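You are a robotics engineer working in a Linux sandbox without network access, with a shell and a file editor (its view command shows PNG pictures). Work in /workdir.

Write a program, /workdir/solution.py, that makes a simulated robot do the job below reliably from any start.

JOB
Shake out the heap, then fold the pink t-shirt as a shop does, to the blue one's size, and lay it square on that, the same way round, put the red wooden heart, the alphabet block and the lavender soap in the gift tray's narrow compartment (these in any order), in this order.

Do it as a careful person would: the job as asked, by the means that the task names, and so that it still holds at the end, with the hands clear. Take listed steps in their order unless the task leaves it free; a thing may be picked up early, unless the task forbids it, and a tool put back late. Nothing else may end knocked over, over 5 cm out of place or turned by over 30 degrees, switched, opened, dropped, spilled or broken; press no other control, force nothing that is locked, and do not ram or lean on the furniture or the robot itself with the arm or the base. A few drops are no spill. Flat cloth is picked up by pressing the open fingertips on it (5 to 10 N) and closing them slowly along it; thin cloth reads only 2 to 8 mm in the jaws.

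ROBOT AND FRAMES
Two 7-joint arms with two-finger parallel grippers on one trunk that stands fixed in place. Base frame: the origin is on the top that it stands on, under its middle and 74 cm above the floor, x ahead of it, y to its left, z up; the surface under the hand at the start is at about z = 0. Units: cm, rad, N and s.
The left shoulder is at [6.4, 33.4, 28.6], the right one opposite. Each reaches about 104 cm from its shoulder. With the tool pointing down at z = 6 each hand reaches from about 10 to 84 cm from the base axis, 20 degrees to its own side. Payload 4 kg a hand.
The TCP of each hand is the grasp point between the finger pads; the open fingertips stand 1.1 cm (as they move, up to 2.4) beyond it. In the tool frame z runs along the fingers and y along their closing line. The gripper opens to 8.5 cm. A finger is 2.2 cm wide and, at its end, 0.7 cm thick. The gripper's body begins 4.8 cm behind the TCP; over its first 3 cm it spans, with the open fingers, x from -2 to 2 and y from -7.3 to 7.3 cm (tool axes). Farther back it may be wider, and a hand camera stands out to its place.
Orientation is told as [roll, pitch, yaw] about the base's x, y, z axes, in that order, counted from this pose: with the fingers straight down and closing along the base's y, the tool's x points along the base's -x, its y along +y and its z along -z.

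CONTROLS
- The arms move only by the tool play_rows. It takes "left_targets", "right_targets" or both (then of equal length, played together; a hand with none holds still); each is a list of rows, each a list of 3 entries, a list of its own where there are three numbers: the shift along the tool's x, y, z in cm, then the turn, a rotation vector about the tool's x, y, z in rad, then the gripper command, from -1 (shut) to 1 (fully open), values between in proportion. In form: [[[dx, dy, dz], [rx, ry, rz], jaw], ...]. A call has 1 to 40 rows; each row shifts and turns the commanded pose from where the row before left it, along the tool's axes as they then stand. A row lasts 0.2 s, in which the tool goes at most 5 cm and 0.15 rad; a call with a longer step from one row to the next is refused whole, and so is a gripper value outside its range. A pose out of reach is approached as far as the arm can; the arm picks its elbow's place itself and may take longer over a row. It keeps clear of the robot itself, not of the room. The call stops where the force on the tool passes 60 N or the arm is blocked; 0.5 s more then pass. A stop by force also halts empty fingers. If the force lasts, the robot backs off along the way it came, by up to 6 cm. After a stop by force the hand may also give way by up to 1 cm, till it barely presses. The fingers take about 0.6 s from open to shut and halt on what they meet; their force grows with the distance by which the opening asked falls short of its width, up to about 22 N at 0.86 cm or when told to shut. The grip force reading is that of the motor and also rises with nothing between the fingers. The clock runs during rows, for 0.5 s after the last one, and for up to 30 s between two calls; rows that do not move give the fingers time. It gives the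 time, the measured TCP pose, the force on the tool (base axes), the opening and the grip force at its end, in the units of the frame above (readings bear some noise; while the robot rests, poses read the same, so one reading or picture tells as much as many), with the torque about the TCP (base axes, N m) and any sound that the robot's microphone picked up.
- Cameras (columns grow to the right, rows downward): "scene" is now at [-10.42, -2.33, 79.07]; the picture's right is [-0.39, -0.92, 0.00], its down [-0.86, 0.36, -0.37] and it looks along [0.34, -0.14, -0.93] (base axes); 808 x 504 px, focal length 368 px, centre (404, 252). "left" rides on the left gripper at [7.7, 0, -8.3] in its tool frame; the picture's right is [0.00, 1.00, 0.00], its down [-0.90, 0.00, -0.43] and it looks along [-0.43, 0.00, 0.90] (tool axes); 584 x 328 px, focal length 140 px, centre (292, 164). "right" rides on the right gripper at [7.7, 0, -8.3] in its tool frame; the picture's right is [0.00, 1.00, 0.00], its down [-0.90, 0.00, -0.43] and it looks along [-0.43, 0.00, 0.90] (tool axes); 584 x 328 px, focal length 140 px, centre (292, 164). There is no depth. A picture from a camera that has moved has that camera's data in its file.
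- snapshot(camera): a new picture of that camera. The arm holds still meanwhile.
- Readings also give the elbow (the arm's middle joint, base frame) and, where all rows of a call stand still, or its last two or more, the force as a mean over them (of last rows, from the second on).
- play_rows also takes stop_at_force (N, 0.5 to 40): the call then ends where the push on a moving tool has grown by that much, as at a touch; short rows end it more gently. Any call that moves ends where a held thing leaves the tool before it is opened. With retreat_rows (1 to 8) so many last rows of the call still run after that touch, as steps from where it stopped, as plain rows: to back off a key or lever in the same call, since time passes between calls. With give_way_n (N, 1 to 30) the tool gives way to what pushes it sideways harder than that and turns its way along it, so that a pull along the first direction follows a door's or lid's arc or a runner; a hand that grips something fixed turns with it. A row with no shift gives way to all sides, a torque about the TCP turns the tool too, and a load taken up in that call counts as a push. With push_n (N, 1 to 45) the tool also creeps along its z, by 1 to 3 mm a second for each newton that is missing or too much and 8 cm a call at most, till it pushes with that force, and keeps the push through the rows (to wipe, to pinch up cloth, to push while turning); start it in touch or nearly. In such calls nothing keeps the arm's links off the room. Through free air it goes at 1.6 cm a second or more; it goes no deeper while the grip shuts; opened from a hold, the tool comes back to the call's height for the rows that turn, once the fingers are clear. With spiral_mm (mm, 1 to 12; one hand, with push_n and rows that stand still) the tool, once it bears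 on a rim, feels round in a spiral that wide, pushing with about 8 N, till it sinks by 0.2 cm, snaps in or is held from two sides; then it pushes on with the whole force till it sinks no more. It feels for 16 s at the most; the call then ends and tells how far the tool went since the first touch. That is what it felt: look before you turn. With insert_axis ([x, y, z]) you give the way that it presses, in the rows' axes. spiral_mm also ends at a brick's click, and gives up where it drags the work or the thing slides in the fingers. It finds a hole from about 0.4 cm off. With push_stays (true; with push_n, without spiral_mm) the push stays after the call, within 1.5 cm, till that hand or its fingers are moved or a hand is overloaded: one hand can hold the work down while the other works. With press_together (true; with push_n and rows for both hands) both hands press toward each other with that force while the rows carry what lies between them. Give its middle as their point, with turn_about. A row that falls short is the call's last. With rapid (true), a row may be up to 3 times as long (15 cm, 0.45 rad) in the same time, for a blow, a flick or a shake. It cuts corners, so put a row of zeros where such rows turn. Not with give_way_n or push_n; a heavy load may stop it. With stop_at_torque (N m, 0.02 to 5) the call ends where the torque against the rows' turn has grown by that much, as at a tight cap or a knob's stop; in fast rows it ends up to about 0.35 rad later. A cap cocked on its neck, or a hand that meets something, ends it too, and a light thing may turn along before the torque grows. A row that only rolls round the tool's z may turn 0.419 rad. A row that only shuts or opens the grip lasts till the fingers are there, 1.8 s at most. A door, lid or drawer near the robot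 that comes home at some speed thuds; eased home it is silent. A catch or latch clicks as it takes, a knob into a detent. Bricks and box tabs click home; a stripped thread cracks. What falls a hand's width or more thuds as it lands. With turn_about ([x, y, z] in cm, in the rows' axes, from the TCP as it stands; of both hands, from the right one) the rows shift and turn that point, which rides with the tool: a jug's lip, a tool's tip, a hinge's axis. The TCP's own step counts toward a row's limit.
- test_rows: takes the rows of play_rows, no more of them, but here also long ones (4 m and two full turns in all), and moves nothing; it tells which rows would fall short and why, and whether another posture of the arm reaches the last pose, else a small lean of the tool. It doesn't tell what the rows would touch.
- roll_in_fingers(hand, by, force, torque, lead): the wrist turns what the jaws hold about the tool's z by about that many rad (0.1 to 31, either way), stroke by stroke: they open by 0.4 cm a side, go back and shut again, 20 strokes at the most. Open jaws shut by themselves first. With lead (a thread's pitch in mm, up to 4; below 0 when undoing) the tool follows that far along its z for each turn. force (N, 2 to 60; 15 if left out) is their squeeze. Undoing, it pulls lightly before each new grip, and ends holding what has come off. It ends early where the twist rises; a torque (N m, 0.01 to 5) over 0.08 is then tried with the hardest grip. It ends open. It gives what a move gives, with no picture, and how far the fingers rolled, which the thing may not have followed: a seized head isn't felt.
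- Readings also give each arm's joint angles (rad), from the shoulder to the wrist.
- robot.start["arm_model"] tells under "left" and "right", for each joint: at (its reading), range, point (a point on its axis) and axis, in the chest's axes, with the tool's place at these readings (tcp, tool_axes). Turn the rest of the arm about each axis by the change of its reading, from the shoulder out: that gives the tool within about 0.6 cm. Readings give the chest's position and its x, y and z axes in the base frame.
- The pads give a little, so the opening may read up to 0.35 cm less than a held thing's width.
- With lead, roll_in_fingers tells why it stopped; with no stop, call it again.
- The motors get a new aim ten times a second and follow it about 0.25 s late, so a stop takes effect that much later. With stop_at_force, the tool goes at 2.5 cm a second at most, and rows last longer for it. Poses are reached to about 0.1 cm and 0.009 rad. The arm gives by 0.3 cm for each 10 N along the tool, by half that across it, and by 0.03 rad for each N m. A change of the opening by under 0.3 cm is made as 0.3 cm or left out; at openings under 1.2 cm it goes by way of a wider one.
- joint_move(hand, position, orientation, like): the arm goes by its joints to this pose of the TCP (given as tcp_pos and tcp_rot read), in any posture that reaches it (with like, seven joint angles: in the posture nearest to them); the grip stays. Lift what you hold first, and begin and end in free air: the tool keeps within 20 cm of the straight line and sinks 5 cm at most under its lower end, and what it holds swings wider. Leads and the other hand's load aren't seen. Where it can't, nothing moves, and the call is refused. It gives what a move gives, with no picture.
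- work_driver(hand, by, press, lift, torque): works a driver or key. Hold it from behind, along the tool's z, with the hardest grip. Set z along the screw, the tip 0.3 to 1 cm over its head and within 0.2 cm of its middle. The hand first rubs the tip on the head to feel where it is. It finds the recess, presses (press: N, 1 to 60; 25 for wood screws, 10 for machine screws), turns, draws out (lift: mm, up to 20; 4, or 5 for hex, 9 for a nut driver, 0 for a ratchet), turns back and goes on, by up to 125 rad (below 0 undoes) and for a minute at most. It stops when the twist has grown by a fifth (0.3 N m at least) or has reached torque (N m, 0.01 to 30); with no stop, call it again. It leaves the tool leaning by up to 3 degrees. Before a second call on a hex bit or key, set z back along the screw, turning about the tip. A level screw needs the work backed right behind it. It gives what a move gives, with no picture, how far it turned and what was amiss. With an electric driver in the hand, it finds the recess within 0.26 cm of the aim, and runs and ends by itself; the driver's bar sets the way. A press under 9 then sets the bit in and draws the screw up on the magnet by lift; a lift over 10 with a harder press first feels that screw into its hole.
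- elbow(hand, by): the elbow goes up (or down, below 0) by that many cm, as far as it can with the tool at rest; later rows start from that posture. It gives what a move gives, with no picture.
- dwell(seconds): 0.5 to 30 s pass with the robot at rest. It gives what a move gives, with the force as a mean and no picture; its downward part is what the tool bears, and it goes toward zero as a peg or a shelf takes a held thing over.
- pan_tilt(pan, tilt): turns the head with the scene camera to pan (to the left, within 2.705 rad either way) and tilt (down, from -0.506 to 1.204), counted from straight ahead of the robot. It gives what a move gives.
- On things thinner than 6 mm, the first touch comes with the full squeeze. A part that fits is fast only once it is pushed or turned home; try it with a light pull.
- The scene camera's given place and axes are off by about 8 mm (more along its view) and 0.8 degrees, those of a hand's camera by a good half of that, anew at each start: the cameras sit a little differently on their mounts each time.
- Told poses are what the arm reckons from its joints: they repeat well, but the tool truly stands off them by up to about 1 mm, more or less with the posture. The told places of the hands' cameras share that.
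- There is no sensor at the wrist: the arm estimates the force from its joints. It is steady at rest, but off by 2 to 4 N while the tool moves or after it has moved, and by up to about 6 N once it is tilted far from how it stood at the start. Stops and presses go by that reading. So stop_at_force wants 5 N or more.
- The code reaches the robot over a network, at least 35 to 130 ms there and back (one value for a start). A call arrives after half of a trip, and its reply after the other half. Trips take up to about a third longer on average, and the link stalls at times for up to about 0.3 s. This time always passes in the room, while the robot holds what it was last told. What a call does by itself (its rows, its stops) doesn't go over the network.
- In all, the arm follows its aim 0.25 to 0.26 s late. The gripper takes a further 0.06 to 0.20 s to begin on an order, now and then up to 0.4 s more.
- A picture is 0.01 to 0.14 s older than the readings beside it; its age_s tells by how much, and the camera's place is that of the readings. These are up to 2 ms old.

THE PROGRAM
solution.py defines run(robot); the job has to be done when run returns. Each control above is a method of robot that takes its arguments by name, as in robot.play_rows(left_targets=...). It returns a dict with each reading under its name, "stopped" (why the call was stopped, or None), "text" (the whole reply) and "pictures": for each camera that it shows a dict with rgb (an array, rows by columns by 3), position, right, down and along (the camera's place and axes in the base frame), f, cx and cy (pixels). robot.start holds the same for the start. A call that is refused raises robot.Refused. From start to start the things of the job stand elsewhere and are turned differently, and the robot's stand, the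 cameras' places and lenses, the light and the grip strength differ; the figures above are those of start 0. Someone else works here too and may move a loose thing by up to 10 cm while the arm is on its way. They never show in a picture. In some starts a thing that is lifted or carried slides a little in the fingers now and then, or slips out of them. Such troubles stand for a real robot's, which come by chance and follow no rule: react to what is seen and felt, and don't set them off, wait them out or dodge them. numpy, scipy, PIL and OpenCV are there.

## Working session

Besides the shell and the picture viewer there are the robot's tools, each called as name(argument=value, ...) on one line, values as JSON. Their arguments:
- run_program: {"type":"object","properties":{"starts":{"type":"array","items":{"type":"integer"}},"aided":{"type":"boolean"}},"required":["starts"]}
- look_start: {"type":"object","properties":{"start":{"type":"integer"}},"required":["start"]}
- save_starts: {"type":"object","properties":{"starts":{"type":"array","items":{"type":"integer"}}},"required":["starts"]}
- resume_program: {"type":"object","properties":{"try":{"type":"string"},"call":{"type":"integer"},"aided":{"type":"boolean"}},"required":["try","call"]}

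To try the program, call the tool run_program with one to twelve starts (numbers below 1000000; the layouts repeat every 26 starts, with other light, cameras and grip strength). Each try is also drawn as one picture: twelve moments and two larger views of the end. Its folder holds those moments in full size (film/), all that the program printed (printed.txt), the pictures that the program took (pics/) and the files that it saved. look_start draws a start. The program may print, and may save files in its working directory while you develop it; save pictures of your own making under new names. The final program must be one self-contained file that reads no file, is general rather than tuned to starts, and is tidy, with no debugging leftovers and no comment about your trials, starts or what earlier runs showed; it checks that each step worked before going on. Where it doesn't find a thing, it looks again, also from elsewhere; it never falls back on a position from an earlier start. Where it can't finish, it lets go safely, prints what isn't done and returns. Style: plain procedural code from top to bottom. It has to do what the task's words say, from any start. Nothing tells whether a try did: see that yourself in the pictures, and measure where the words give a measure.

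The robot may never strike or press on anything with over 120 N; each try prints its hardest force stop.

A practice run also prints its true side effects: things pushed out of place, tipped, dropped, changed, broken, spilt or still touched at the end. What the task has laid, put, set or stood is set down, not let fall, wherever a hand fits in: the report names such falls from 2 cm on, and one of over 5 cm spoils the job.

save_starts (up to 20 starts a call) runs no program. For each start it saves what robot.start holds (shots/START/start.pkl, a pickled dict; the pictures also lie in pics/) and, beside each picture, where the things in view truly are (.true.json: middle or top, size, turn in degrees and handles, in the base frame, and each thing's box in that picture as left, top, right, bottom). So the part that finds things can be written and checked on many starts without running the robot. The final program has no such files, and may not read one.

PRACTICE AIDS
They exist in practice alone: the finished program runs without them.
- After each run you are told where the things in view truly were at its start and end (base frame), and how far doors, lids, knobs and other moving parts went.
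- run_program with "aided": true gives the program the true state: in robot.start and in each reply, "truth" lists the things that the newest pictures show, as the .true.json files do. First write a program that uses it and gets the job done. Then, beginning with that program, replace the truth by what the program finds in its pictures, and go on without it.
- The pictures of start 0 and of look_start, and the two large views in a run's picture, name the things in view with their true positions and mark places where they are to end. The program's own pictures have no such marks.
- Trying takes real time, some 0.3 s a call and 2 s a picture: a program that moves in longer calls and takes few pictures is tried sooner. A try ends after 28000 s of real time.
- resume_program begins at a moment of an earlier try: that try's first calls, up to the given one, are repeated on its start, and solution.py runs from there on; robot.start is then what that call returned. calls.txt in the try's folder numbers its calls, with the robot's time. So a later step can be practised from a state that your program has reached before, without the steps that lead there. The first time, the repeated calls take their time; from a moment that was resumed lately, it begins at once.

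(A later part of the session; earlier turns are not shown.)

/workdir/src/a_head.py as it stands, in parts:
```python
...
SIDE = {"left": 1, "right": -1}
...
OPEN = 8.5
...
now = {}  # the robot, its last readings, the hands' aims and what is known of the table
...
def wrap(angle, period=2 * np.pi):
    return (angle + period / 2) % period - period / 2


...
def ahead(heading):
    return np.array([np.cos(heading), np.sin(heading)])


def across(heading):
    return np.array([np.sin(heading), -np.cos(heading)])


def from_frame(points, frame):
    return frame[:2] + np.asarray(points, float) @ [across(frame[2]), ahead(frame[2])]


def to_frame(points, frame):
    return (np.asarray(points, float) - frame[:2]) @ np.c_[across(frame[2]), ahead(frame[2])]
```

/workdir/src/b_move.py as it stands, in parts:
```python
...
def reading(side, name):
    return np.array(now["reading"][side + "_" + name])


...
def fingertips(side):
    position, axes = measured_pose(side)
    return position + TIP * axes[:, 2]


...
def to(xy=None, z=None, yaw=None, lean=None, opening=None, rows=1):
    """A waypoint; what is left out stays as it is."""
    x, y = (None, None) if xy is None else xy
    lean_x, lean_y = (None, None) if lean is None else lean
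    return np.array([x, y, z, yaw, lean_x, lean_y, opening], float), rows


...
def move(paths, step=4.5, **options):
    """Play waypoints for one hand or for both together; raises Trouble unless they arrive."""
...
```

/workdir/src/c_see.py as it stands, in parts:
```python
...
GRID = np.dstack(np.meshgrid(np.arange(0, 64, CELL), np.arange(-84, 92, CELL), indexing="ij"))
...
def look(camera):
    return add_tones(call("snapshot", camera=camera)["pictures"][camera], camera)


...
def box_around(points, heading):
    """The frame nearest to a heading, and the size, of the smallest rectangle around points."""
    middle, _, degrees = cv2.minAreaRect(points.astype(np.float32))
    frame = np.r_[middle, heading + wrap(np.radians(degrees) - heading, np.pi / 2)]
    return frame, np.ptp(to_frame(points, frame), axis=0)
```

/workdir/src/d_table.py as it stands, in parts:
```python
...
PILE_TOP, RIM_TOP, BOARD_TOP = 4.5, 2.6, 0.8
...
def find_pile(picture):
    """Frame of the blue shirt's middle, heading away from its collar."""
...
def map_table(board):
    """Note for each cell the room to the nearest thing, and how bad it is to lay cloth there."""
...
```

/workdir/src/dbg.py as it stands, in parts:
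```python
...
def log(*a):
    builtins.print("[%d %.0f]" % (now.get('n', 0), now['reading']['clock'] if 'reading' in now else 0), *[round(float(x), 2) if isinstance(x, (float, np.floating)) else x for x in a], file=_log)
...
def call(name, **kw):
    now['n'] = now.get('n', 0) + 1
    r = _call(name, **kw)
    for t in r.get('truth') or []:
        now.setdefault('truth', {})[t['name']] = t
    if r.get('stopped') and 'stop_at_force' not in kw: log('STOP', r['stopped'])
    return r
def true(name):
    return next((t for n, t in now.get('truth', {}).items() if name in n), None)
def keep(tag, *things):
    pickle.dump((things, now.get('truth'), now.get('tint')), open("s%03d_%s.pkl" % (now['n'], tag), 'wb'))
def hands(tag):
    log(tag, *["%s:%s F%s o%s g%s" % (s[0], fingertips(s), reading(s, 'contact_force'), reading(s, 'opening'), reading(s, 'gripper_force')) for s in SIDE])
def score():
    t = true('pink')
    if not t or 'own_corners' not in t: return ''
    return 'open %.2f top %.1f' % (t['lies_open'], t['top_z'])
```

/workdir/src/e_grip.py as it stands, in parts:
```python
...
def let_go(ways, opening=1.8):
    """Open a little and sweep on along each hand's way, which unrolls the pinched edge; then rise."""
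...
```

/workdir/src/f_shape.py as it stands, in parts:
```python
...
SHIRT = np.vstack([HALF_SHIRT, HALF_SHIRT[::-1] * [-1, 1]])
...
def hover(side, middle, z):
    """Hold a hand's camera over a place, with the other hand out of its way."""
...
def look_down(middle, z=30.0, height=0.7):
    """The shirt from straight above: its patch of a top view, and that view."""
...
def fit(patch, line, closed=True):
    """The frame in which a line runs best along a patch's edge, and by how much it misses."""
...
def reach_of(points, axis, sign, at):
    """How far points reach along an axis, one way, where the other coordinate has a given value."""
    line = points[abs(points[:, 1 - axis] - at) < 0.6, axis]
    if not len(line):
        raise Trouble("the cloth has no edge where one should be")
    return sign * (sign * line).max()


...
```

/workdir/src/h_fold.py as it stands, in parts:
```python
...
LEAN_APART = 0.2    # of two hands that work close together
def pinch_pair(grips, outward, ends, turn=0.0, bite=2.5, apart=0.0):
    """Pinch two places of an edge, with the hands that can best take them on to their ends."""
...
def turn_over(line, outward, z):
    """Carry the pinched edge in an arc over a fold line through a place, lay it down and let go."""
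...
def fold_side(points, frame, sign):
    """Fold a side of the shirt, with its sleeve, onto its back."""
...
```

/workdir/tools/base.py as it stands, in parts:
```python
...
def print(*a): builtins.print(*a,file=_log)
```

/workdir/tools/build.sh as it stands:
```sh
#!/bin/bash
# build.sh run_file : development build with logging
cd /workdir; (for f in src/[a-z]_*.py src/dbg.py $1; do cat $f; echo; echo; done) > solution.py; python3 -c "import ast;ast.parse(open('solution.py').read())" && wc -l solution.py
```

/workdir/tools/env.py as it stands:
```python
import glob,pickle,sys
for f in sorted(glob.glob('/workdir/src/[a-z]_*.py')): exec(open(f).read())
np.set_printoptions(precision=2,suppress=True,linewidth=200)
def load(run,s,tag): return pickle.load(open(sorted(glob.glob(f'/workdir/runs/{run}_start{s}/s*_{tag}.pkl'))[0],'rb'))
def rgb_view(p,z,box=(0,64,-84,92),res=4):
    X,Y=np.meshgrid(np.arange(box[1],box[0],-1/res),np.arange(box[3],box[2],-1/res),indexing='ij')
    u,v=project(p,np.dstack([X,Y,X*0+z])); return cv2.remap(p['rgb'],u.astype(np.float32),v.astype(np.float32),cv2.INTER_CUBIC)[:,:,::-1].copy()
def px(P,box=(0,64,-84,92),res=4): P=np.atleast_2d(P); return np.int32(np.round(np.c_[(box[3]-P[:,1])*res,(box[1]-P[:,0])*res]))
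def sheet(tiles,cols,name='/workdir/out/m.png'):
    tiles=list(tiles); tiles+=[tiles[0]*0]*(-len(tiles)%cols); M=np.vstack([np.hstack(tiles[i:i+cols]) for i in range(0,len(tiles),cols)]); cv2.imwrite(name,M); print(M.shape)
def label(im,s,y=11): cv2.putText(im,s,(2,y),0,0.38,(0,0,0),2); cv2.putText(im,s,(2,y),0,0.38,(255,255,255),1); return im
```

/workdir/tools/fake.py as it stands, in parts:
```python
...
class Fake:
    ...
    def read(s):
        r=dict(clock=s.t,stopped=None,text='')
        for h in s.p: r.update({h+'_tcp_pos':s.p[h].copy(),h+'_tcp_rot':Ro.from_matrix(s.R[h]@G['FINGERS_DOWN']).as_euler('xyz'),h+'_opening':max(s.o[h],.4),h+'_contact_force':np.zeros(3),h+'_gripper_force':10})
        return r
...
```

View /workdir/out/m.png

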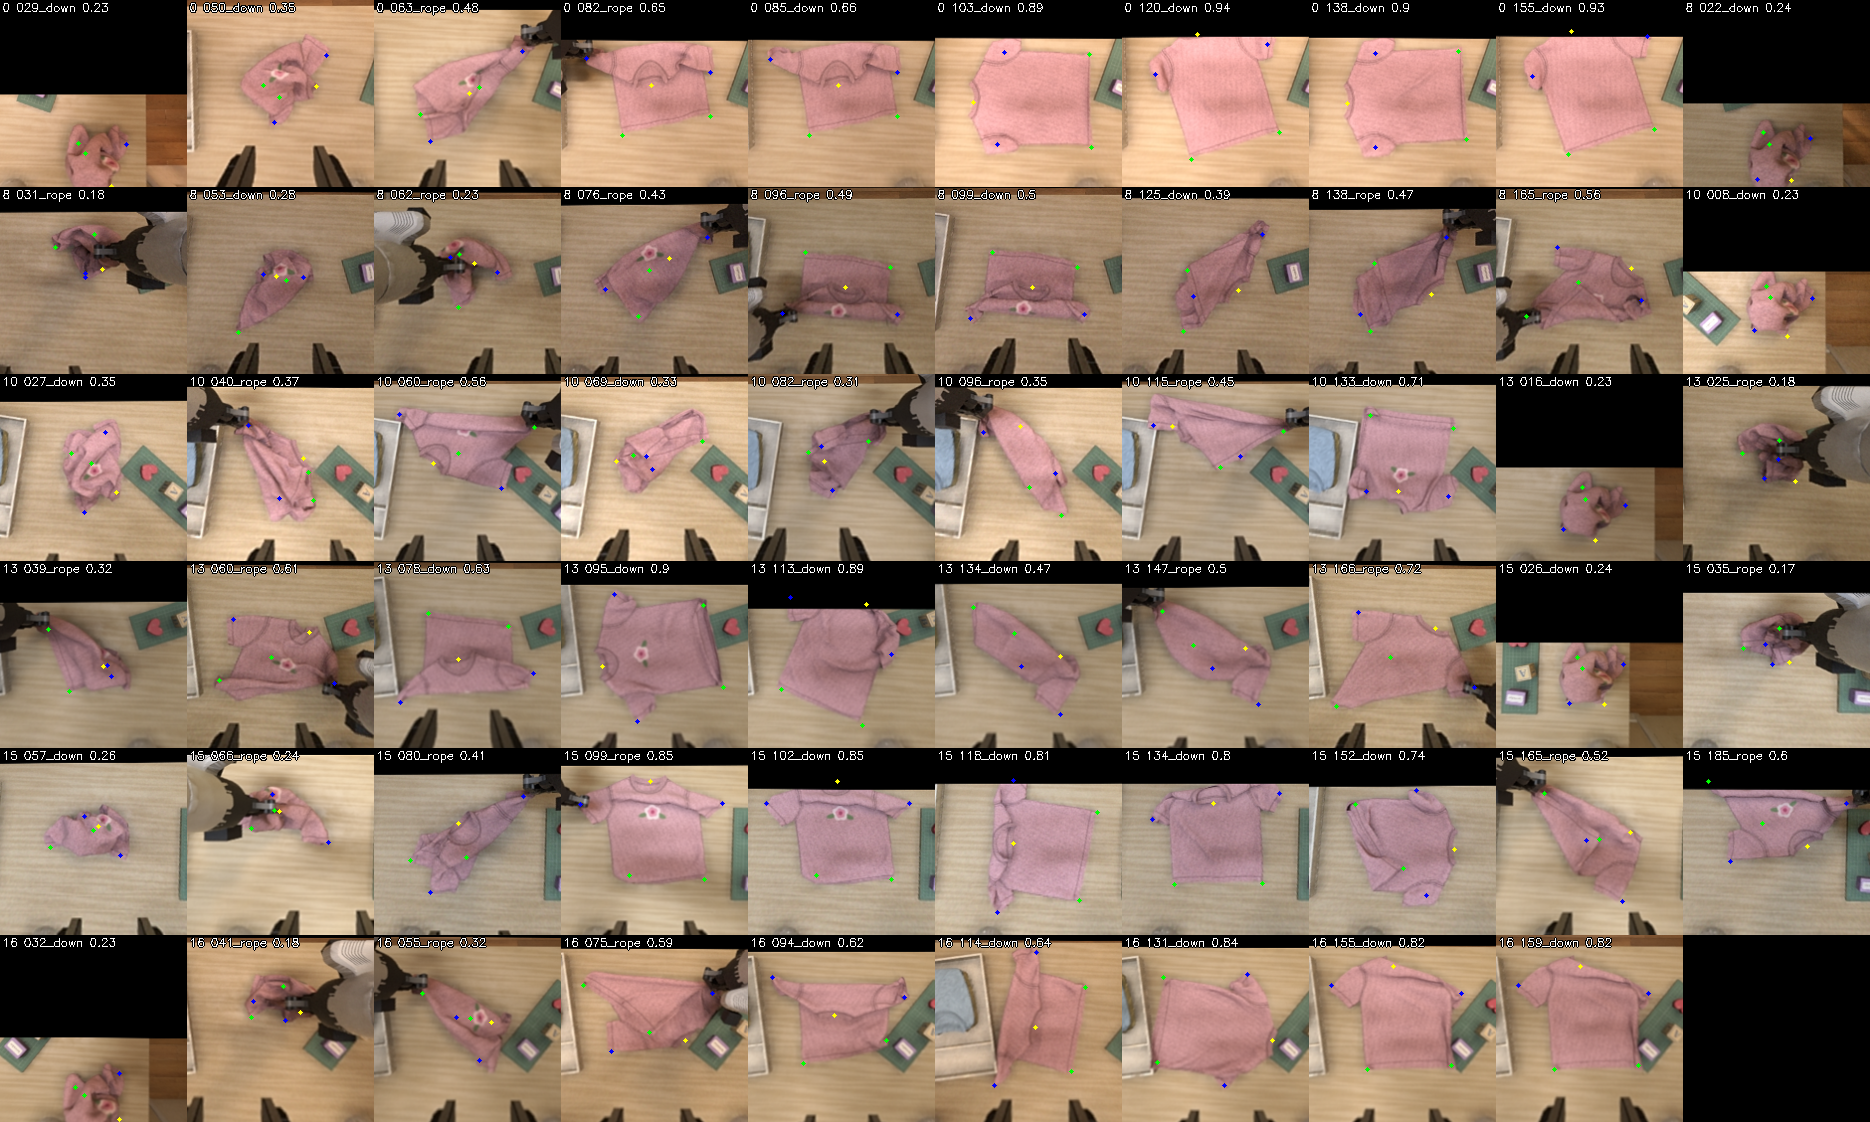

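```bash
cd /workdir; python3 - <<'E'
import pickle,glob,numpy as np
fs=[]
for f in sorted(glob.glob('shots/*/start.pkl')):
    s=pickle.load(open(f,'rb')); p=s['pictures']
    fs.append((f.split('/')[1],round(p['left']['f']),round(p['right']['f']),round(p['scene']['f']),p['left']['rgb'].shape[:2],round(p['left']['cy'])))
print(fs)
E
head -c 1500 runs/017_start17/calls.txt; echo; tail -n 50 runs/017_start17/calls.txt | cut -c1-110; ls runs/017_start17 runs/017_start17/pics runs/017_start17/film | tr '\n' ' '; tail -n 12 runs/017_start17/log.txt | cut -c1-900
```

```text
[('0', 140, 140, 368, (328, 584), 164), ('1', 140, 140, 408, (328, 584), 164), ('10', 140, 140, 340, (328, 584), 164), ('11', 140, 140, 394, (328, 584), 164), ('12', 140, 140, 368, (328, 584), 164), ('13', 140, 140, 340, (328, 584), 164), ('14', 140, 140, 325, (328, 584), 164), ('15', 140, 140, 408, (328, 584), 164), ('16', 140, 140, 376, (328, 584), 164), ('17', 140, 140, 386, (328, 584), 164), ('18', 140, 140, 365, (328, 584), 164), ('19', 140, 140, 354, (328, 584), 164), ('2', 140, 140, 338, (328, 584), 164), ('20', 140, 140, 309, (328, 584), 164), ('21', 140, 140, 331, (328, 584), 164), ('22', 140, 140, 350, (328, 584), 164), ('23', 140, 140, 409, (328, 584), 164), ('24', 140, 140, 397, (328, 584), 164), ('25', 140, 140, 382, (328, 584), 164), ('3', 140, 140, 405, (328, 584), 164), ('4', 140, 140, 350, (328, 584), 164), ('5', 140, 140, 403, (328, 584), 164), ('6', 140, 140, 418, (328, 584), 164), ('7', 140, 140, 340, (328, 584), 164), ('8', 140, 140, 348, (328, 584), 164), ('9', 140, 140, 308, (328, 584), 164)]
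1 7.2 s joint_move
2 15.3 s joint_move
3 16.1 s play_rows
4 16.9 s play_rows
5 17.0 s snapshot
6 17.1 s snapshot
7 20.5 s play_rows
8 20.6 s snapshot
9 22.6 s play_rows
10 24.6 s play_rows
11 28.6 s play_rows
12 29.8 s play_rows
13 31.8 s play_rows
14 31.9 s snapshot
15 33.6 s play_rows
16 33.7 s snapshot
17 36.8 s play_rows
18 40.5 s play_rows
19 42.0 s play_rows
20 44.8 s play_rows
21 47.2 s play_rows
22 47.3 s snapshot
23 48.7 s play_rows
24 49.8 s play_rows
25 52.2 s play_rows
26 54.7 s play_rows
27 54.8 s snapshot
28 57.0 s play_rows
29 58.3 s joint_move
30 61.3 s joint_move
31 62.7 s play_rows
32 65.7 s play_rows
33 65.8 s snapshot
34 68.5 s play_rows
35 68.6 s snapshot
36 70.9 s play_rows
37 87.1 s play_rows
38 88.3 s play_rows
39 90.9 s play_rows
40 93.2 s play_rows
41 93.3 s snapshot
42 96.3 s play_rows
43 98.9 s play_rows
44 99.0 s snapshot
45 102.0 s play_rows
46 104.2 s play_rows
47 108.4 s play_rows
48 108.6 s snapshot
49 109.8 s play_rows
50 111.9 s play_rows
51 113.6 s play_rows
52 114.8 s play_rows
53 121.0 s play_rows
54 123.5 s play_rows
55 123.6 s snapshot
56 127.3 s play_rows
57 129.4 s play_rows
58 129.5 s snapshot
59 131.6 s play_rows
60 131.7 s snapshot
61 132.9 s play_rows
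62 134.9 s play_rows
63 135.9 s play_rows
64 140.1 s play_rows
65 140.9 s play_rows
66 141.8 s play_rows
67 142.6 s play_rows
68 143.4 s play_rows
69 144.2 s play_rows
70 145.0 s play_rows
71 145.8 s play_rows
72 146.6 s play_rows
73 147.4 s play_rows
74 148.3 s play_rows
75 149.1 s 
134 245.2 s play_rows
135 249.2 s play_rows
136 252.0 s play_rows
137 255.4 s play_rows
138 255.5 s snapshot
139 258.9 s play_rows
140 259.0 s snapshot
141 259.1 s snapshot
142 260.3 s play_rows
143 262.3 s play_rows
144 263.4 s play_rows
145 266.8 s play_rows
146 269.5 s play_rows
147 271.9 s play_rows
148 272.0 s snapshot
149 274.4 s play_rows
150 274.5 s snapshot
151 274.6 s snapshot
152 275.8 s play_rows
153 277.8 s play_rows
154 278.8 s play_rows
155 282.2 s play_rows
156 285.0 s play_rows
157 287.9 s play_rows
158 288.0 s snapshot
159 291.0 s play_rows
160 291.1 s snapshot
161 291.2 s snapshot
162 292.6 s play_rows
163 294.6 s play_rows
164 295.7 s play_rows
165 299.4 s play_rows
166 303.2 s play_rows
167 306.7 s play_rows
168 306.8 s snapshot
169 308.6 s play_rows
170 308.7 s snapshot
171 313.1 s play_rows
172 313.3 s snapshot
173 313.4 s snapshot
174 315.1 s play_rows
175 317.1 s play_rows
176 318.1 s play_rows
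177 321.1 s play_rows
178 325.4 s play_rows
179 325.5 s snapshot
180 329.1 s play_rows
181 332.9 s play_rows
182 337.0 s play_rows
183 337.1 s snapshot
runs/017_start17: calls.txt film film.png log.txt pics printed.txt s016_down.pkl s035_down.pkl s044_rope.pkl s058_rope.pkl s083_rope.pkl s102_down.pkl s120_down.pkl s138_down.pkl s148_down.pkl s158_down.pkl s168_down.pkl s183_down.pkl solution.py  runs/017_start17/film: 00_0s.png 01_20s.png 02_41s.png 03_61s.png 04_93s.png 05_110s.png 06_147s.png 07_175s.png 08_209s.png 09_252s.png 10_299s.png 11_337s.png  runs/017_start17/pics: 000_left.json 000_left.png 000_right.json 000_right.png 000_scene.json 000_scene.png 007_left.json 007_left.png 008_right.json 008_right.png 011_right.json 011_right.png 018_right.json 018_right.png 021_left.json 021_left.png 029_right.json 029_right.png 035_right.json 035_right.png 042_left.json 042_left.png 045_right.json 045_right.png 053_left.json 053_left.png 057_left.json 057_left.png 062_left.json 062_left.png 071_right.json 071_right.png 075_right.json 075_right.png 077_right.json 077_right.png 103_left.json 103_left.png 106_left.json 106_left.png 125_right.json 125_right.png 128_left.json 128_left.png 129_right.json 129_right.png 146_left.json 146_left.png 148_left.json 148_left.png 149_right.json 149_right.png 166_right.json 166_right.png 168_left.json 168_left.png 169_right.json 169_right.png 177_right.json 177_right.png 179_left.json 179_left.png 180_right.json 180_right.png 188_left.json 188_left.png 190_left.json 190_left.png 191_right.json 191_right.png 199_right.json 199_right.png 201_left.json 201_left.png 203_left.json 203_left.png 204_right.json 204_right.png 211_scene.json 211_scene.png 215_left.json 215_left.png [155 282] turned l:[45.9 -2.8  1.2] F[-0.4  1.3  1.8] o0.32 g15.7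 r:[22.2 -1.7  1.2] F[-0.5  1.4 -1.1] o0.32 g15.3
[158 288] SIDE [-6.6 -2. ] [ 7.7 31.6] open 0.49 top 2.8
[158 288] STRIP [37.  -2.3  0.3] [14.2 33.7] 0.95
[158 288] pair 0.23 [19.7 -2.7  1.   1.9 -0.1  0.2  0. ] [ 22.4 -11.6   1.    1.9   0.1  -0.2   0. ]
[164 296] pinched l:[22.1 -2.   1.2] F[-0.5 -1.1  0.4] o0.32 g40.6 r:[ 25.2 -10.7   1.1] F[-0.5  2.1 -2.4] o0.32 g11.6
[165 299] turned l:[48.7  5.9  2.1] F[-0.4 -0.5  1.2] o0.32 g40.9 r:[51.  -2.8  2.4] F[-0.5  1.1 -1.1] o0.32 g11.1
[168 307] PACKET [45.2  0.3  0.3] [14.5 16.4] 0.94 open 0.25 top 3.6
[170 309] pair 0.18 [36.1  2.8  1.   5.  -0.1  0.2  0. ] [39.  -6.5  1.   1.9  0.1 -0.2  0. ]
[176 318] pinched l:[40.7  4.2  1.3] F[-1.  -2.6  3.4] o0.69 g19.6 r:[41.8 -5.6  1.1] F[-1.4  1.7 -0.6] o0.44 g40.7
[177 321] packet up l:[50.2  6.8 19.6] F[-1.3 -1.2 -0.2] o0.64 g19.3 r:[51.2 -2.9 19.6] F[-0.2  0.9 -1.9] o0.44 g41.3
[180 329] packet laid l:[42.  43.3  5.9] F[-4.   0.1  6.9] o0.6 g17.5 r:[44.7 34.3  5.8] F[-3.2  1.3  0.8] o0.44 g40.9
[183 337] STACKED [ 0.5 -1. ] -0.02 [15.  16.5] 0.9 {'name': 'pink baby t-shirt', 'centre': [39.1, 37.5, 6.1], 'corners': [[47.9, 33.8, 5.7], [44.0, 45.7, 6.5], [29.4, 41.4, 6.2], [33.0, 28.1, 4.9]], 'top_z': 8.7, 'own_corners': [[35.6, 30.9, 4.7], [33.0, 41.5, 5.3], [37.9, 31.9, 6.4], [33.6, 40.1, 6.2]], 'lies_open': 0.26, 'neck': [30.4, 35.9, 3.8]}
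```

```bash
cd /workdir; ls runs/017_start17/pics | tail -8; python3 - <<'E'
exec(open('/workdir/tools/env.py').read())
tiles=[]
for n,z,c in (('138',.7,(36,-2)),('158',1.2,(36,-2)),('168',1.5,(44,0)),('183',6,(39,38))):
    things,truth,tint=pickle.load(open(f'runs/017_start17/s{n}_down.pkl','rb')); p=things[0]
    W=44 if n<'160' else 30
    B=(c[0]-W/2,c[0]+W/2,c[1]-W/2,c[1]+W/2); tiles.append(label(cv2.resize(rgb_view(p,z,B,10),(440,440)),n))
    if n=='183': print(truth['pink baby t-shirt']); print([ (k,v) for k,v in truth.items() if 'blue' in k or 'yellow' in k])
im=cv2.imread('runs/017_start17/film/11_337s.png'); print(im.shape)
sheet(tiles,4)
E
```

```text
203_left.json
203_left.png
204_right.json
204_right.png
211_scene.json
211_scene.png
215_left.json
215_left.png
{'name': 'pink baby t-shirt', 'centre': [39.1, 37.5, 6.1], 'corners': [[47.9, 33.8, 5.7], [44.0, 45.7, 6.5], [29.4, 41.4, 6.2], [33.0, 28.1, 4.9]], 'top_z': 8.7, 'own_corners': [[35.6, 30.9, 4.7], [33.0, 41.5, 5.3], [37.9, 31.9, 6.4], [33.6, 40.1, 6.2]], 'lies_open': 0.26, 'neck': [30.4, 35.9, 3.8]}
[('folded blue baby t-shirt', {'name': 'folded blue baby t-shirt', 'centre': [39.3, 38.1, 3.5], 'size': [16.3, 17.8, 2.0], 'yaw': 107.0, 'tilt': 0, 'foot_top_z': [2.5, 4.5]}), ('folded yellow baby t-shirt', {'name': 'folded yellow baby t-shirt', 'centre': [38.9, 37.4, 1.5], 'size': [16.3, 17.8, 2.0], 'yaw': 106.0, 'tilt': 0, 'foot_top_z': [0.3, 2.7]})]
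(400, 640, 3)
(440, 1760, 3)
```

View /workdir/out/m.png

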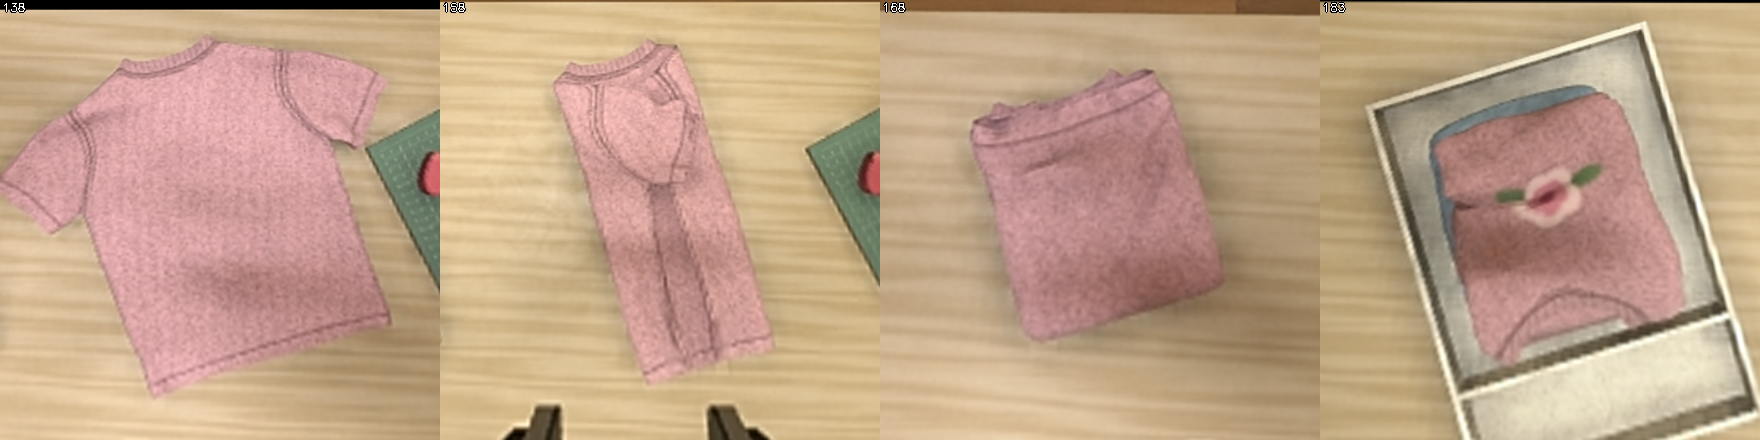

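View /workdir/runs/017_start17/film.png

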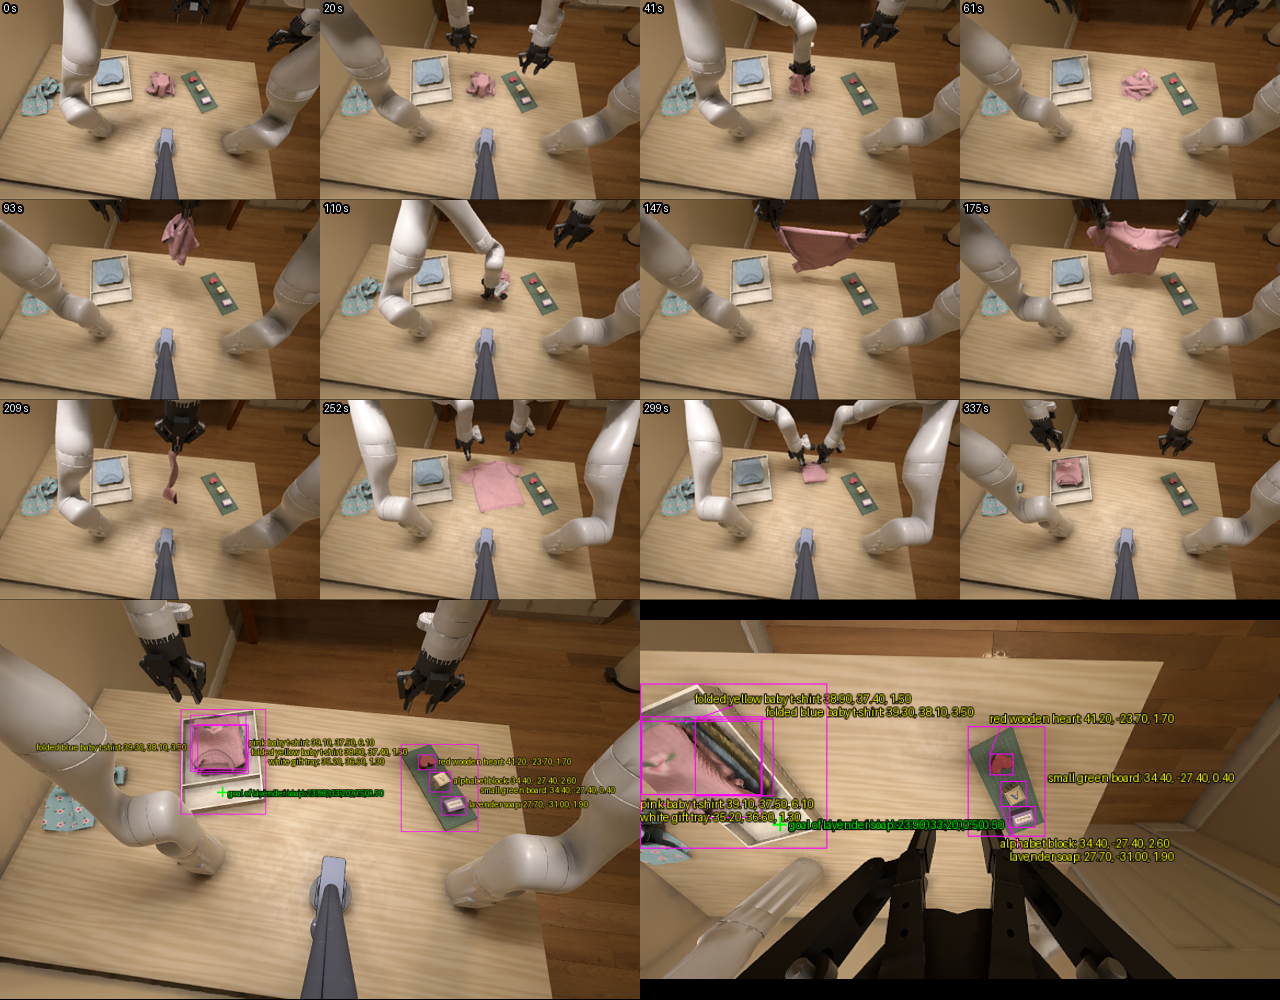

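```bash
cd /workdir; head -8 runs/017_start17/log.txt | cut -c1-150; grep -n "STATE" runs/017_start17/log.txt | tail -1
cat >> src/dbg.py <<'E'
def save_now():
    pickle.dump({k: v for k, v in now.items() if k not in ('robot', 'reading')}, open("n%03d.now" % now['n'], 'wb'))
def run_number():
    return int(os.getcwd().split('/')[-1][:3]) if 'runs' in os.getcwd() else int(os.environ.get('RUN', 0))
def aims_from_readings():
    call('dwell', seconds=0.5)
    for s in SIDE: now['aim'][s] = np.r_[fingertips(s), np.pi, 0, 0, reading(s, 'opening')]
E
cat > tools/x1.py <<'E'
FOLD_LINE = 7.7
def end_grips(points, frame, end, inset=2.3):
    local = to_frame(points, frame)
    level = end * (end * local[:, 1]).max() - end * 4
    sides = [reach_of(local, 0, sign, level) - sign * inset for sign in (-1, 1)]
    return np.array([(x, reach_of(local, 1, end, x)) for x in sides])
def lift_end(points, frame, end, pile, bite):
    edge = end_grips(points, frame, end); local = to_frame(points, frame)
    turn = wrap(pile[2] - frame[2])
    pinch_pair(from_frame(edge, frame), end * ahead(frame[2]), from_frame(edge * [1, 0], pile), turn, bite, LEAN_APART)
    held = {side: to_frame(now["aim"][side][:2], frame) for side in SIDE}
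    yaws = {side: now["aim"][side][3] + turn for side in SIDE}
    hang = np.mean([end * p[1] for p in held.values()]) + (-end * local[:, 1]).max()
    move({side: [to(from_frame(held[side] - [0, end * along * hang], frame), up * hang + z, rows=2)
                 for along, up, z in ((0.05, 0.25, 0), (0.25, 0.6, 0), (0.6, 0.95, 0), (0.8, 1.0, 7))] for side in SIDE})
    mid = (local[:, 0].max() + local[:, 0].min()) / 2
    log('hang', hang, held)
    return {s: held[s][0] - mid for s in SIDE}, yaws, hang
def pile_path(xs, yaws, pile, steps):
    paths = {side: [to(from_frame([xs[side], y], pile), PILE_TOP + z, yaws[side],
                       LEAN_APART * np.sign(xs[side]) * across(pile[2]) + lean * ahead(pile[2]), rows=2) for y, z, lean in steps] for side in SIDE}
    move({side: path[:1] for side, path in paths.items()}, step=3)
    call('snapshot', camera='scene')
    move({side: path[1:] for side, path in paths.items()})
    hands('laid')
def lay_steps(way, last, hang, drag, lean, z=1.0):
    return [(last - way * (back * (hang + drag)), z + up * hang, way * lean * (1 - back)) for back, up in ((1, 1.25), (1, 0.92), (0.72, 0.78), (0.45, 0.52), (0.2, 0.22), (0, 0))]
def report(pile):
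    points = GRID[look_down(pile[:2], 22, PILE_TOP + 1.5)[0]]
    local = to_frame(points, pile); log('STACKED', local.min(0), local.max(0), true('pink'))
    move({'left': [to(from_frame([-16, 0], pile), 12, np.pi / 2 * 3 + pile[2], 0.6 * -across(pile[2]), OPEN)]})
    keep('side', {k: v for k, v in look('left').items() if k != 'tones'})
def run(robot):
    now.update(robot=robot, reading=robot.start, aim={}, n=138)
    now['tint'] = pickle.load(open('/workdir/runs/017_start17/s138_down.pkl', 'rb'))[2]
    aims_from_readings()
    now.update(pile=np.array([39.3, 38.1, 0.29]), board=np.array([34.4, -27.4, 0.5]), off_table=GRID[..., 0] > 55, shirt=np.array([37., -2]))
    map_table(now['board'])
    patch, tones = look_down(now['shirt']); frame = fit(patch, SHIRT)[0]; points = GRID[patch]
    variant = 'AGCB'[(run_number() - 18) % 4]
    for sign in (1, -1):
        fold_side(points, frame, sign)
        points = GRID[look_down(now["shirt"])[0]]
    frame, size = box_around(points, frame[2]); log(variant, 'STRIP', frame, size, score())
    pile = find_pile(hover("left", now["pile"][:2], 26)); log('pile', pile, true('blue'))
    if variant == 'B':
        xs, yaws, hang = lift_end(points, frame, 1, pile, 3.5)
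        top = 17.5 - 3.0; low = hang - top - 1.5
        y0 = 8.9 - low - 1.5
        pile_path(xs, yaws, pile, [(y0, hang + 4, 0), (y0, hang - 0.5, 0), (y0 + 0.3 * low + 1, hang - 0.25 * low, 0), (y0 + 0.7 * low + 1, hang - 0.65 * low, 0), (8.9, top + 1.5, 0),
                                   (8.9 - 0.3 * top, 1.5 + 0.8 * top, -0.1), (8.9 - 0.6 * top, 1.5 + 0.5 * top, -0.3), (8.9 - 0.85 * top, 1.5 + 0.2 * top, -0.5), (8.9 - top, 1.5, -0.6)])
        let_go({side: -ahead(pile[2]) for side in SIDE}, 2.4)
        return report(pile)
    end = 1 if variant == 'C' else -1
    edge = end_grips(points, frame, end); top = to_frame(points, frame)[:, 1].max()
    line = top - (16.3 if variant == 'G' else 17.4) + (0.6 if variant == 'C' else -0.4)
    pinch_pair(from_frame(edge, frame), end * ahead(frame[2]), from_frame(edge * [1, -1] + [0, 2 * line], frame), 0, 3.2 if end == 1 else 2.5, LEAN_APART)
    turn_over(from_frame([0, line], frame), end * ahead(frame[2]), 2.0)
    points = GRID[look_down(from_frame([0, -8 * end], frame), 22, 1.5)[0]]
    frame, size = box_around(points, frame[2]); log('PACKET', frame, size, score())
    end = -1 if variant == 'A' else 1
    way = -1 if variant == 'G' else 1
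    xs, yaws, hang = lift_end(points, frame, end, pile, 3.0 if variant == 'G' else 2.4)
    pile_path(xs, yaws, pile, lay_steps(way, way * (hang - size[1] / 2), hang, 1.5, 0.6 if variant == 'G' else 0.0))
    let_go({side: way * ahead(pile[2]) for side in SIDE}, 2.4)
    report(pile)
E
tools/build.sh tools/x1.py
```

```text
[6 17] map [39.4 37.5  0.3] [ 34.5 -15.8   0.5] [34.7  6.2]
[8 20] board [ 34.2 -15.8   0.5] [ 34.5 -27.8   0.5] {'name': 'small green board', 'centre': [34.2, -15.9, 0.4], 'size': [10.0, 26.0, 0.8], 'yaw': 120
[14 32] board [ 34.3 -27.3   0.5] [ 34.5 -27.8   0.5] {'name': 'small green board', 'centre': [34.4, -27.4, 0.4], 'size': [10.0, 26.0, 0.8], 'yaw': 11
[14 32] slid True
[14 32] place [47.7  1.9  0.3] 0.03
[16 34] STATE area 223 whole 8.22 hem 3.32 up False [20.1 14.3 -0.5] open 0.23 top 11.3
[16 34] rough 16.34
[18 40] grabbed l:[34.2  5.7 10.5] F[0.4 1.8 0.1] o0.87 g28.0 r:[ 40.1 -21.8  29.9] F[-1.3  1.4 -1.3] o3.96 g0.1
35:[138 255] STATE area 908 whole 0.66 hem 0.37 up False [22.6 -6.1  0.3] open 0.96 top 1.9
1152 solution.py
```

resume_program(try="017_start17", call=138, aided=true)

```text
start 17: the program ran to its end; ended at 345 s after 50 calls; force stops 0; side effects: gift board was pushed out of place; picture: runs/018_start17/film.png
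truly, at the start (base frame, cm): pink baby t-shirt middle [34.6, 5.7, 3.4], its own corners (two of the hem, then the upper outer ends) [[30.7, 10.4, 0.2], [32.4, 7.4, 0.2], [29.5, -2.3, 0.6], [43.6, 9.4, 0.1]], the middle of its top edge [38.9, -2.3, 0.8], 23% lying open; red wooden heart middle [40.9, -12.0, 1.7], turned 120.0 degrees; gift tray's narrow compartment top [23.9, 33.2, 0.5], turned 107.0 degrees; alphabet block middle [34.2, -15.9, 2.6], turned 126.0 degrees; lavender soap middle [27.6, -19.7, 1.9], turned 115.0 degrees; small green board middle [34.2, -15.9, 0.4], turned 120.0 degrees
truly, at the end (base frame, cm): pink baby t-shirt middle [39.2, 37.8, 5.9], its own corners (two of the hem, then the upper outer ends) [[34.2, 30.4, 5.3], [32.9, 41.8, 5.6], [37.8, 33.0, 6.0], [34.7, 38.6, 6.4]], the middle of its top edge [30.3, 36.1, 3.7], 30% lying open; red wooden heart middle [41.2, -23.7, 1.7], turned 118.0 degrees; gift tray's narrow compartment top [23.9, 33.2, 0.5], turned 107.0 degrees; alphabet block middle [34.4, -27.4, 2.6], turned 124.0 degrees; lavender soap middle [27.7, -31.0, 1.9], turned 113.0 degrees; folded blue baby t-shirt middle [39.3, 38.1, 3.5], turned 107.0 degrees; folded yellow baby t-shirt middle [38.9, 37.4, 1.5], turned 106.0 degrees; white gift tray middle [35.2, 36.6, 1.3], turned 107.0 degrees; rose-print napkin middle [21.0, 72.3, 1.8], its own corners [[24.1, 65.5, 0.1], [33.5, 74.9, 0.3], [10.0, 75.1, 0.1], [13.5, 64.7, 0.2]], 27% lying open; small green board middle [34.4, -27.4, 0.4], turned 118.0 degrees
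```

```bash
cd /workdir; cut -c1-420 runs/018*/log.txt | grep -v "pinched\|pair\|turned"
```

```text
[161 292] A STRIP [37.  -2.3  0.3] [15.4 33.7] open 0.53 top 3.0
[163 295] pile [39.5 37.6  0.3] {'name': 'folded blue baby t-shirt', 'centre': [39.3, 38.1, 3.5], 'size': [16.3, 17.8, 2.0], 'yaw': 107.0, 'tilt': 0, 'foot_top_z': [2.5, 4.5]}
[173 315] PACKET [44.8 -0.3  0.3] [15.5 17.3] open 0.28 top 4.2
[180 325] hang 14.26 {'left': array([-5.4, -5.3]), 'right': array([ 5.2, -5.9])}
[183 332] laid l:[43.2 44.2  5.6] F[-3.  -2.1  6.1] o0.64 g21.2 r:[46.2 34.2  5.7] F[-2.7  0.9  1.4] o0.37 g41.4
[186 340] STACKED [-7.9 -9.4] [8.2 8.4] {'name': 'pink baby t-shirt', 'centre': [39.2, 37.8, 5.9], 'corners': [[48.2, 33.2, 5.3], [45.0, 46.9, 5.8], [28.5, 42.7, 4.7], [33.3, 27.7, 5.6]], 'top_z': 7.8, 'own_corners': [[34.2, 30.4, 5.3], [32.9, 41.8, 5.6], [37.8, 33.0, 6.0], [34.7, 38.6, 6.4]], 'lies_open': 0.3, 'neck': [30.3, 36.1, 3.7]}
```

resume_program(try="017_start17", call=138, aided=true)

```text
start 17: the program ran to its end; ended at 350 s after 50 calls; force stops 0; side effects: gift board was pushed out of place; picture: runs/019_start17/film.png
truly, at the start (base frame, cm): pink baby t-shirt middle [34.6, 5.7, 3.4], its own corners (two of the hem, then the upper outer ends) [[30.7, 10.4, 0.2], [32.4, 7.4, 0.2], [29.5, -2.3, 0.6], [43.6, 9.4, 0.1]], the middle of its top edge [38.9, -2.3, 0.8], 23% lying open; red wooden heart middle [40.9, -12.0, 1.7], turned 120.0 degrees; gift tray's narrow compartment top [23.9, 33.2, 0.5], turned 107.0 degrees; alphabet block middle [34.2, -15.9, 2.6], turned 126.0 degrees; lavender soap middle [27.6, -19.7, 1.9], turned 115.0 degrees; small green board middle [34.2, -15.9, 0.4], turned 120.0 degrees
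truly, at the end (base frame, cm): pink baby t-shirt middle [44.0, 33.5, 4.9], its own corners (two of the hem, then the upper outer ends) [[34.5, 32.0, 6.8], [33.1, 40.0, 6.3], [45.1, 27.4, 4.0], [49.9, 32.1, 3.7]], the middle of its top edge [51.5, 24.9, 0.2], 39% lying open; red wooden heart middle [41.2, -23.7, 1.7], turned 118.0 degrees; gift tray's narrow compartment top [23.9, 33.2, 0.5], turned 107.0 degrees; alphabet block middle [34.4, -27.4, 2.6], turned 124.0 degrees; lavender soap middle [27.7, -31.0, 1.9], turned 113.0 degrees; folded blue baby t-shirt middle [39.3, 37.9, 3.5], turned 106.0 degrees; folded yellow baby t-shirt middle [38.8, 37.4, 1.5], turned 106.0 degrees; white gift tray middle [35.2, 36.6, 1.3], turned 107.0 degrees; rose-print napkin middle [21.0, 72.3, 1.8], its own corners [[24.1, 65.5, 0.1], [33.5, 74.9, 0.3], [10.0, 75.1, 0.1], [13.5, 64.7, 0.2]], 27% lying open; small green board middle [34.4, -27.4, 0.4], turned 118.0 degrees
```

resume_program(try="017_start17", call=138, aided=true)

```text
start 17: the program ran to its end; ended at 344 s after 50 calls; force stops 0; side effects: gift board was pushed out of place; picture: runs/020_start17/film.png
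truly, at the start (base frame, cm): pink baby t-shirt middle [34.6, 5.7, 3.4], its own corners (two of the hem, then the upper outer ends) [[30.7, 10.4, 0.2], [32.4, 7.4, 0.2], [29.5, -2.3, 0.6], [43.6, 9.4, 0.1]], the middle of its top edge [38.9, -2.3, 0.8], 23% lying open; red wooden heart middle [40.9, -12.0, 1.7], turned 120.0 degrees; gift tray's narrow compartment top [23.9, 33.2, 0.5], turned 107.0 degrees; alphabet block middle [34.2, -15.9, 2.6], turned 126.0 degrees; lavender soap middle [27.6, -19.7, 1.9], turned 115.0 degrees; small green board middle [34.2, -15.9, 0.4], turned 120.0 degrees
truly, at the end (base frame, cm): pink baby t-shirt middle [41.0, 37.5, 5.7], its own corners (two of the hem, then the upper outer ends) [[34.9, 32.7, 5.9], [33.0, 38.1, 6.1], [38.8, 33.7, 6.0], [37.6, 39.1, 5.7]], the middle of its top edge [33.0, 35.4, 5.7], 28% lying open; red wooden heart middle [41.2, -23.7, 1.7], turned 118.0 degrees; gift tray's narrow compartment top [23.9, 33.2, 0.5], turned 107.0 degrees; alphabet block middle [34.4, -27.4, 2.6], turned 124.0 degrees; lavender soap middle [27.7, -31.0, 1.9], turned 113.0 degrees; folded blue baby t-shirt middle [39.3, 38.1, 3.5], turned 107.0 degrees; folded yellow baby t-shirt middle [38.9, 37.4, 1.5], turned 106.0 degrees; white gift tray middle [35.2, 36.7, 1.3], turned 107.0 degrees; rose-print napkin middle [21.0, 72.3, 1.8], its own corners [[24.1, 65.5, 0.1], [33.5, 74.9, 0.3], [10.0, 75.1, 0.1], [13.5, 64.7, 0.2]], 27% lying open; small green board middle [34.4, -27.4, 0.4], turned 118.0 degrees
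```

resume_program(try="017_start17", call=138, aided=true)

```text
start 17: the program ran to its end; ended at 326 s after 40 calls; force stops 0; side effects: gift board was pushed out of place; picture: runs/021_start17/film.png
truly, at the start (base frame, cm): pink baby t-shirt middle [34.6, 5.7, 3.4], its own corners (two of the hem, then the upper outer ends) [[30.7, 10.4, 0.2], [32.4, 7.4, 0.2], [29.5, -2.3, 0.6], [43.6, 9.4, 0.1]], the middle of its top edge [38.9, -2.3, 0.8], 23% lying open; red wooden heart middle [40.9, -12.0, 1.7], turned 120.0 degrees; gift tray's narrow compartment top [23.9, 33.2, 0.5], turned 107.0 degrees; alphabet block middle [34.2, -15.9, 2.6], turned 126.0 degrees; lavender soap middle [27.6, -19.7, 1.9], turned 115.0 degrees; small green board middle [34.2, -15.9, 0.4], turned 120.0 degrees
truly, at the end (base frame, cm): pink baby t-shirt middle [38.1, 36.7, 5.9], its own corners (two of the hem, then the upper outer ends) [[29.5, 34.3, 4.6], [28.7, 40.7, 4.7], [39.8, 35.7, 5.4], [36.9, 39.7, 5.7]], the middle of its top edge [34.4, 36.5, 8.3], 25% lying open; red wooden heart middle [41.2, -23.7, 1.7], turned 118.0 degrees; gift tray's narrow compartment top [23.9, 33.2, 0.5], turned 107.0 degrees; alphabet block middle [34.4, -27.4, 2.6], turned 124.0 degrees; lavender soap middle [27.7, -31.0, 1.9], turned 113.0 degrees; folded blue baby t-shirt middle [39.3, 38.0, 3.5], turned 107.0 degrees; folded yellow baby t-shirt middle [38.8, 37.4, 1.5], turned 106.0 degrees; white gift tray middle [35.2, 36.6, 1.3], turned 107.0 degrees; rose-print napkin middle [21.0, 72.3, 1.8], its own corners [[24.1, 65.5, 0.1], [33.5, 74.9, 0.3], [10.0, 75.1, 0.1], [13.5, 64.7, 0.2]], 27% lying open; small green board middle [34.4, -27.4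, 0.4], turned 118.0 degrees
```

```bash
cd /workdir; for r in 019 020 021; do cut -c1-420 runs/$r*/log.txt | grep -v "pinched\|pair\|turned\|pile"; done; ls -l --time-style=full-iso runs/0{19,20,21}*/log.txt
cat > tools/xv.py <<'E'
# xv.py runs... : strip/packet/stacked top views + side view
exec(open('/workdir/tools/env.py').read())
tiles=[]
for r in sys.argv[1:]:
    d=glob.glob(f'runs/{r}*')[0]; fs=sorted(glob.glob(d+'/s*_down.pkl'))[-2:]; row=[]
    for f in fs:
        things,truth,tint=pickle.load(open(f,'rb')); p=things[0]; t=truth['pink baby t-shirt']; c=t['centre']; W=30 if t['lies_open']<.4 else 40
        row.append(label(cv2.resize(rgb_view(p,c[2],(c[0]-W/2,c[0]+W/2,c[1]-W/2,c[1]+W/2),10),(280,280)),f"{r} {f[-13:-4]} {t['lies_open']} top {t['top_z']}"))
    s=sorted(glob.glob(d+'/s*_side.pkl'))
    row.append(cv2.resize(pickle.load(open(s[-1],'rb'))[0][0]['rgb'][20:230,172:412,::-1],(320,280),interpolation=cv2.INTER_CUBIC) if s else np.zeros((280,320,3),np.uint8))
    tiles.append(np.hstack(row))
sheet(tiles,2)
E
python3 tools/xv.py 018 019 020 021
```

```text
[161 296] G STRIP [36.9 -2.1  0.3] [15.3 33.8] open 0.53 top 3.0
[173 319] PACKET [45.1  0.5  0.3] [15.3 16.6] open 0.27 top 3.9
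[180 331] hang 14.1 {'left': array([-5. ,  5.9]), 'right': array([5.3, 5.7])}
[183 338] laid l:[32.6 40.8  5.6] F[1.  0.1 4.5] o0.37 g40.9 r:[35.4 30.9  5.6] F[-0.2  1.2 -3.3] o0.37 g8.1
[186 346] STACKED [-6.6 -7.6] [14.7 12.1] {'name': 'pink baby t-shirt', 'centre': [44.0, 33.5, 4.9], 'corners': [[57.1, 29.7, 1.8], [40.1, 43.5, 5.4], [30.9, 42.1, 4.9], [44.9, 21.5, 0.1]], 'top_z': 10.4, 'own_corners': [[34.5, 32.0, 6.8], [33.1, 40.0, 6.3], [45.1, 27.4, 4.0], [49.9, 32.1, 3.7]], 'lies_open': 0.39, 'neck': [51.5, 24.9, 0.2]}
[161 291] C STRIP [36.9 -2.3  0.3] [15.3 33.7] open 0.53 top 3.1
[173 314] PACKET [27.3 -4.9  0.3] [15.8 17.3] open 0.26 top 3.9
[180 326] hang 14.53 {'left': array([-5.4,  5.6]), 'right': array([5.4, 6.1])}
[183 332] laid l:[43.6 44.4  5.7] F[-3.9 -1.6  6. ] o0.53 g40.6 r:[46.5 33.9  5.8] F[-1.6  0.   2.4] o0.53 g40.6
[186 340] STACKED [-7.6 -8.4] [9.3 9.4] {'name': 'pink baby t-shirt', 'centre': [41.0, 37.5, 5.7], 'corners': [[50.0, 32.3, 4.7], [46.0, 46.3, 5.9], [31.2, 43.4, 6.0], [36.3, 27.5, 4.7]], 'top_z': 7.7, 'own_corners': [[34.9, 32.7, 5.9], [33.0, 38.1, 6.1], [38.8, 33.7, 6.0], [37.6, 39.1, 5.7]], 'lies_open': 0.28, 'neck': [33.0, 35.4, 5.7]}
[161 292] B STRIP [36.9 -2.2  0.3] [15.1 33.8] open 0.53 top 3.1
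[170 307] hang 30.47 {'left': array([-5. , 14.1]), 'right': array([ 4.9, 13. ])}
[173 315] laid l:[32.8 40.8  6.1] F[ 1.5 -0.1  1.1] o0.23 g6.9 r:[35.8 31.3  6.2] F[ 0.5  1.7 -0.8] o0.37 g40.7
[176 322] STACKED [ -7.7 -10.1] [8.9 6.4] {'name': 'pink baby t-shirt', 'centre': [38.1, 36.7, 5.9], 'corners': [[45.4, 30.0, 5.2], [43.8, 45.2, 6.1], [28.7, 40.7, 4.7], [30.2, 28.7, 3.3]], 'top_z': 9.6, 'own_corners': [[29.5, 34.3, 4.6], [28.7, 40.7, 4.7], [39.8, 35.7, 5.4], [36.9, 39.7, 5.7]], 'lies_open': 0.25, 'neck': [34.4, 36.5, 8.3]}
-rw-r--r-- 1 agent agent 2039 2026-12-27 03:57:19.996688196 +0000 runs/019_start17/log.txt
-rw-r--r-- 1 agent agent 2033 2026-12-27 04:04:01.316705123 +0000 runs/020_start17/log.txt
-rw-r--r-- 1 agent agent 1649 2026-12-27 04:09:48.232719756 +0000 runs/021_start17/log.txt
(560, 1760, 3)
```

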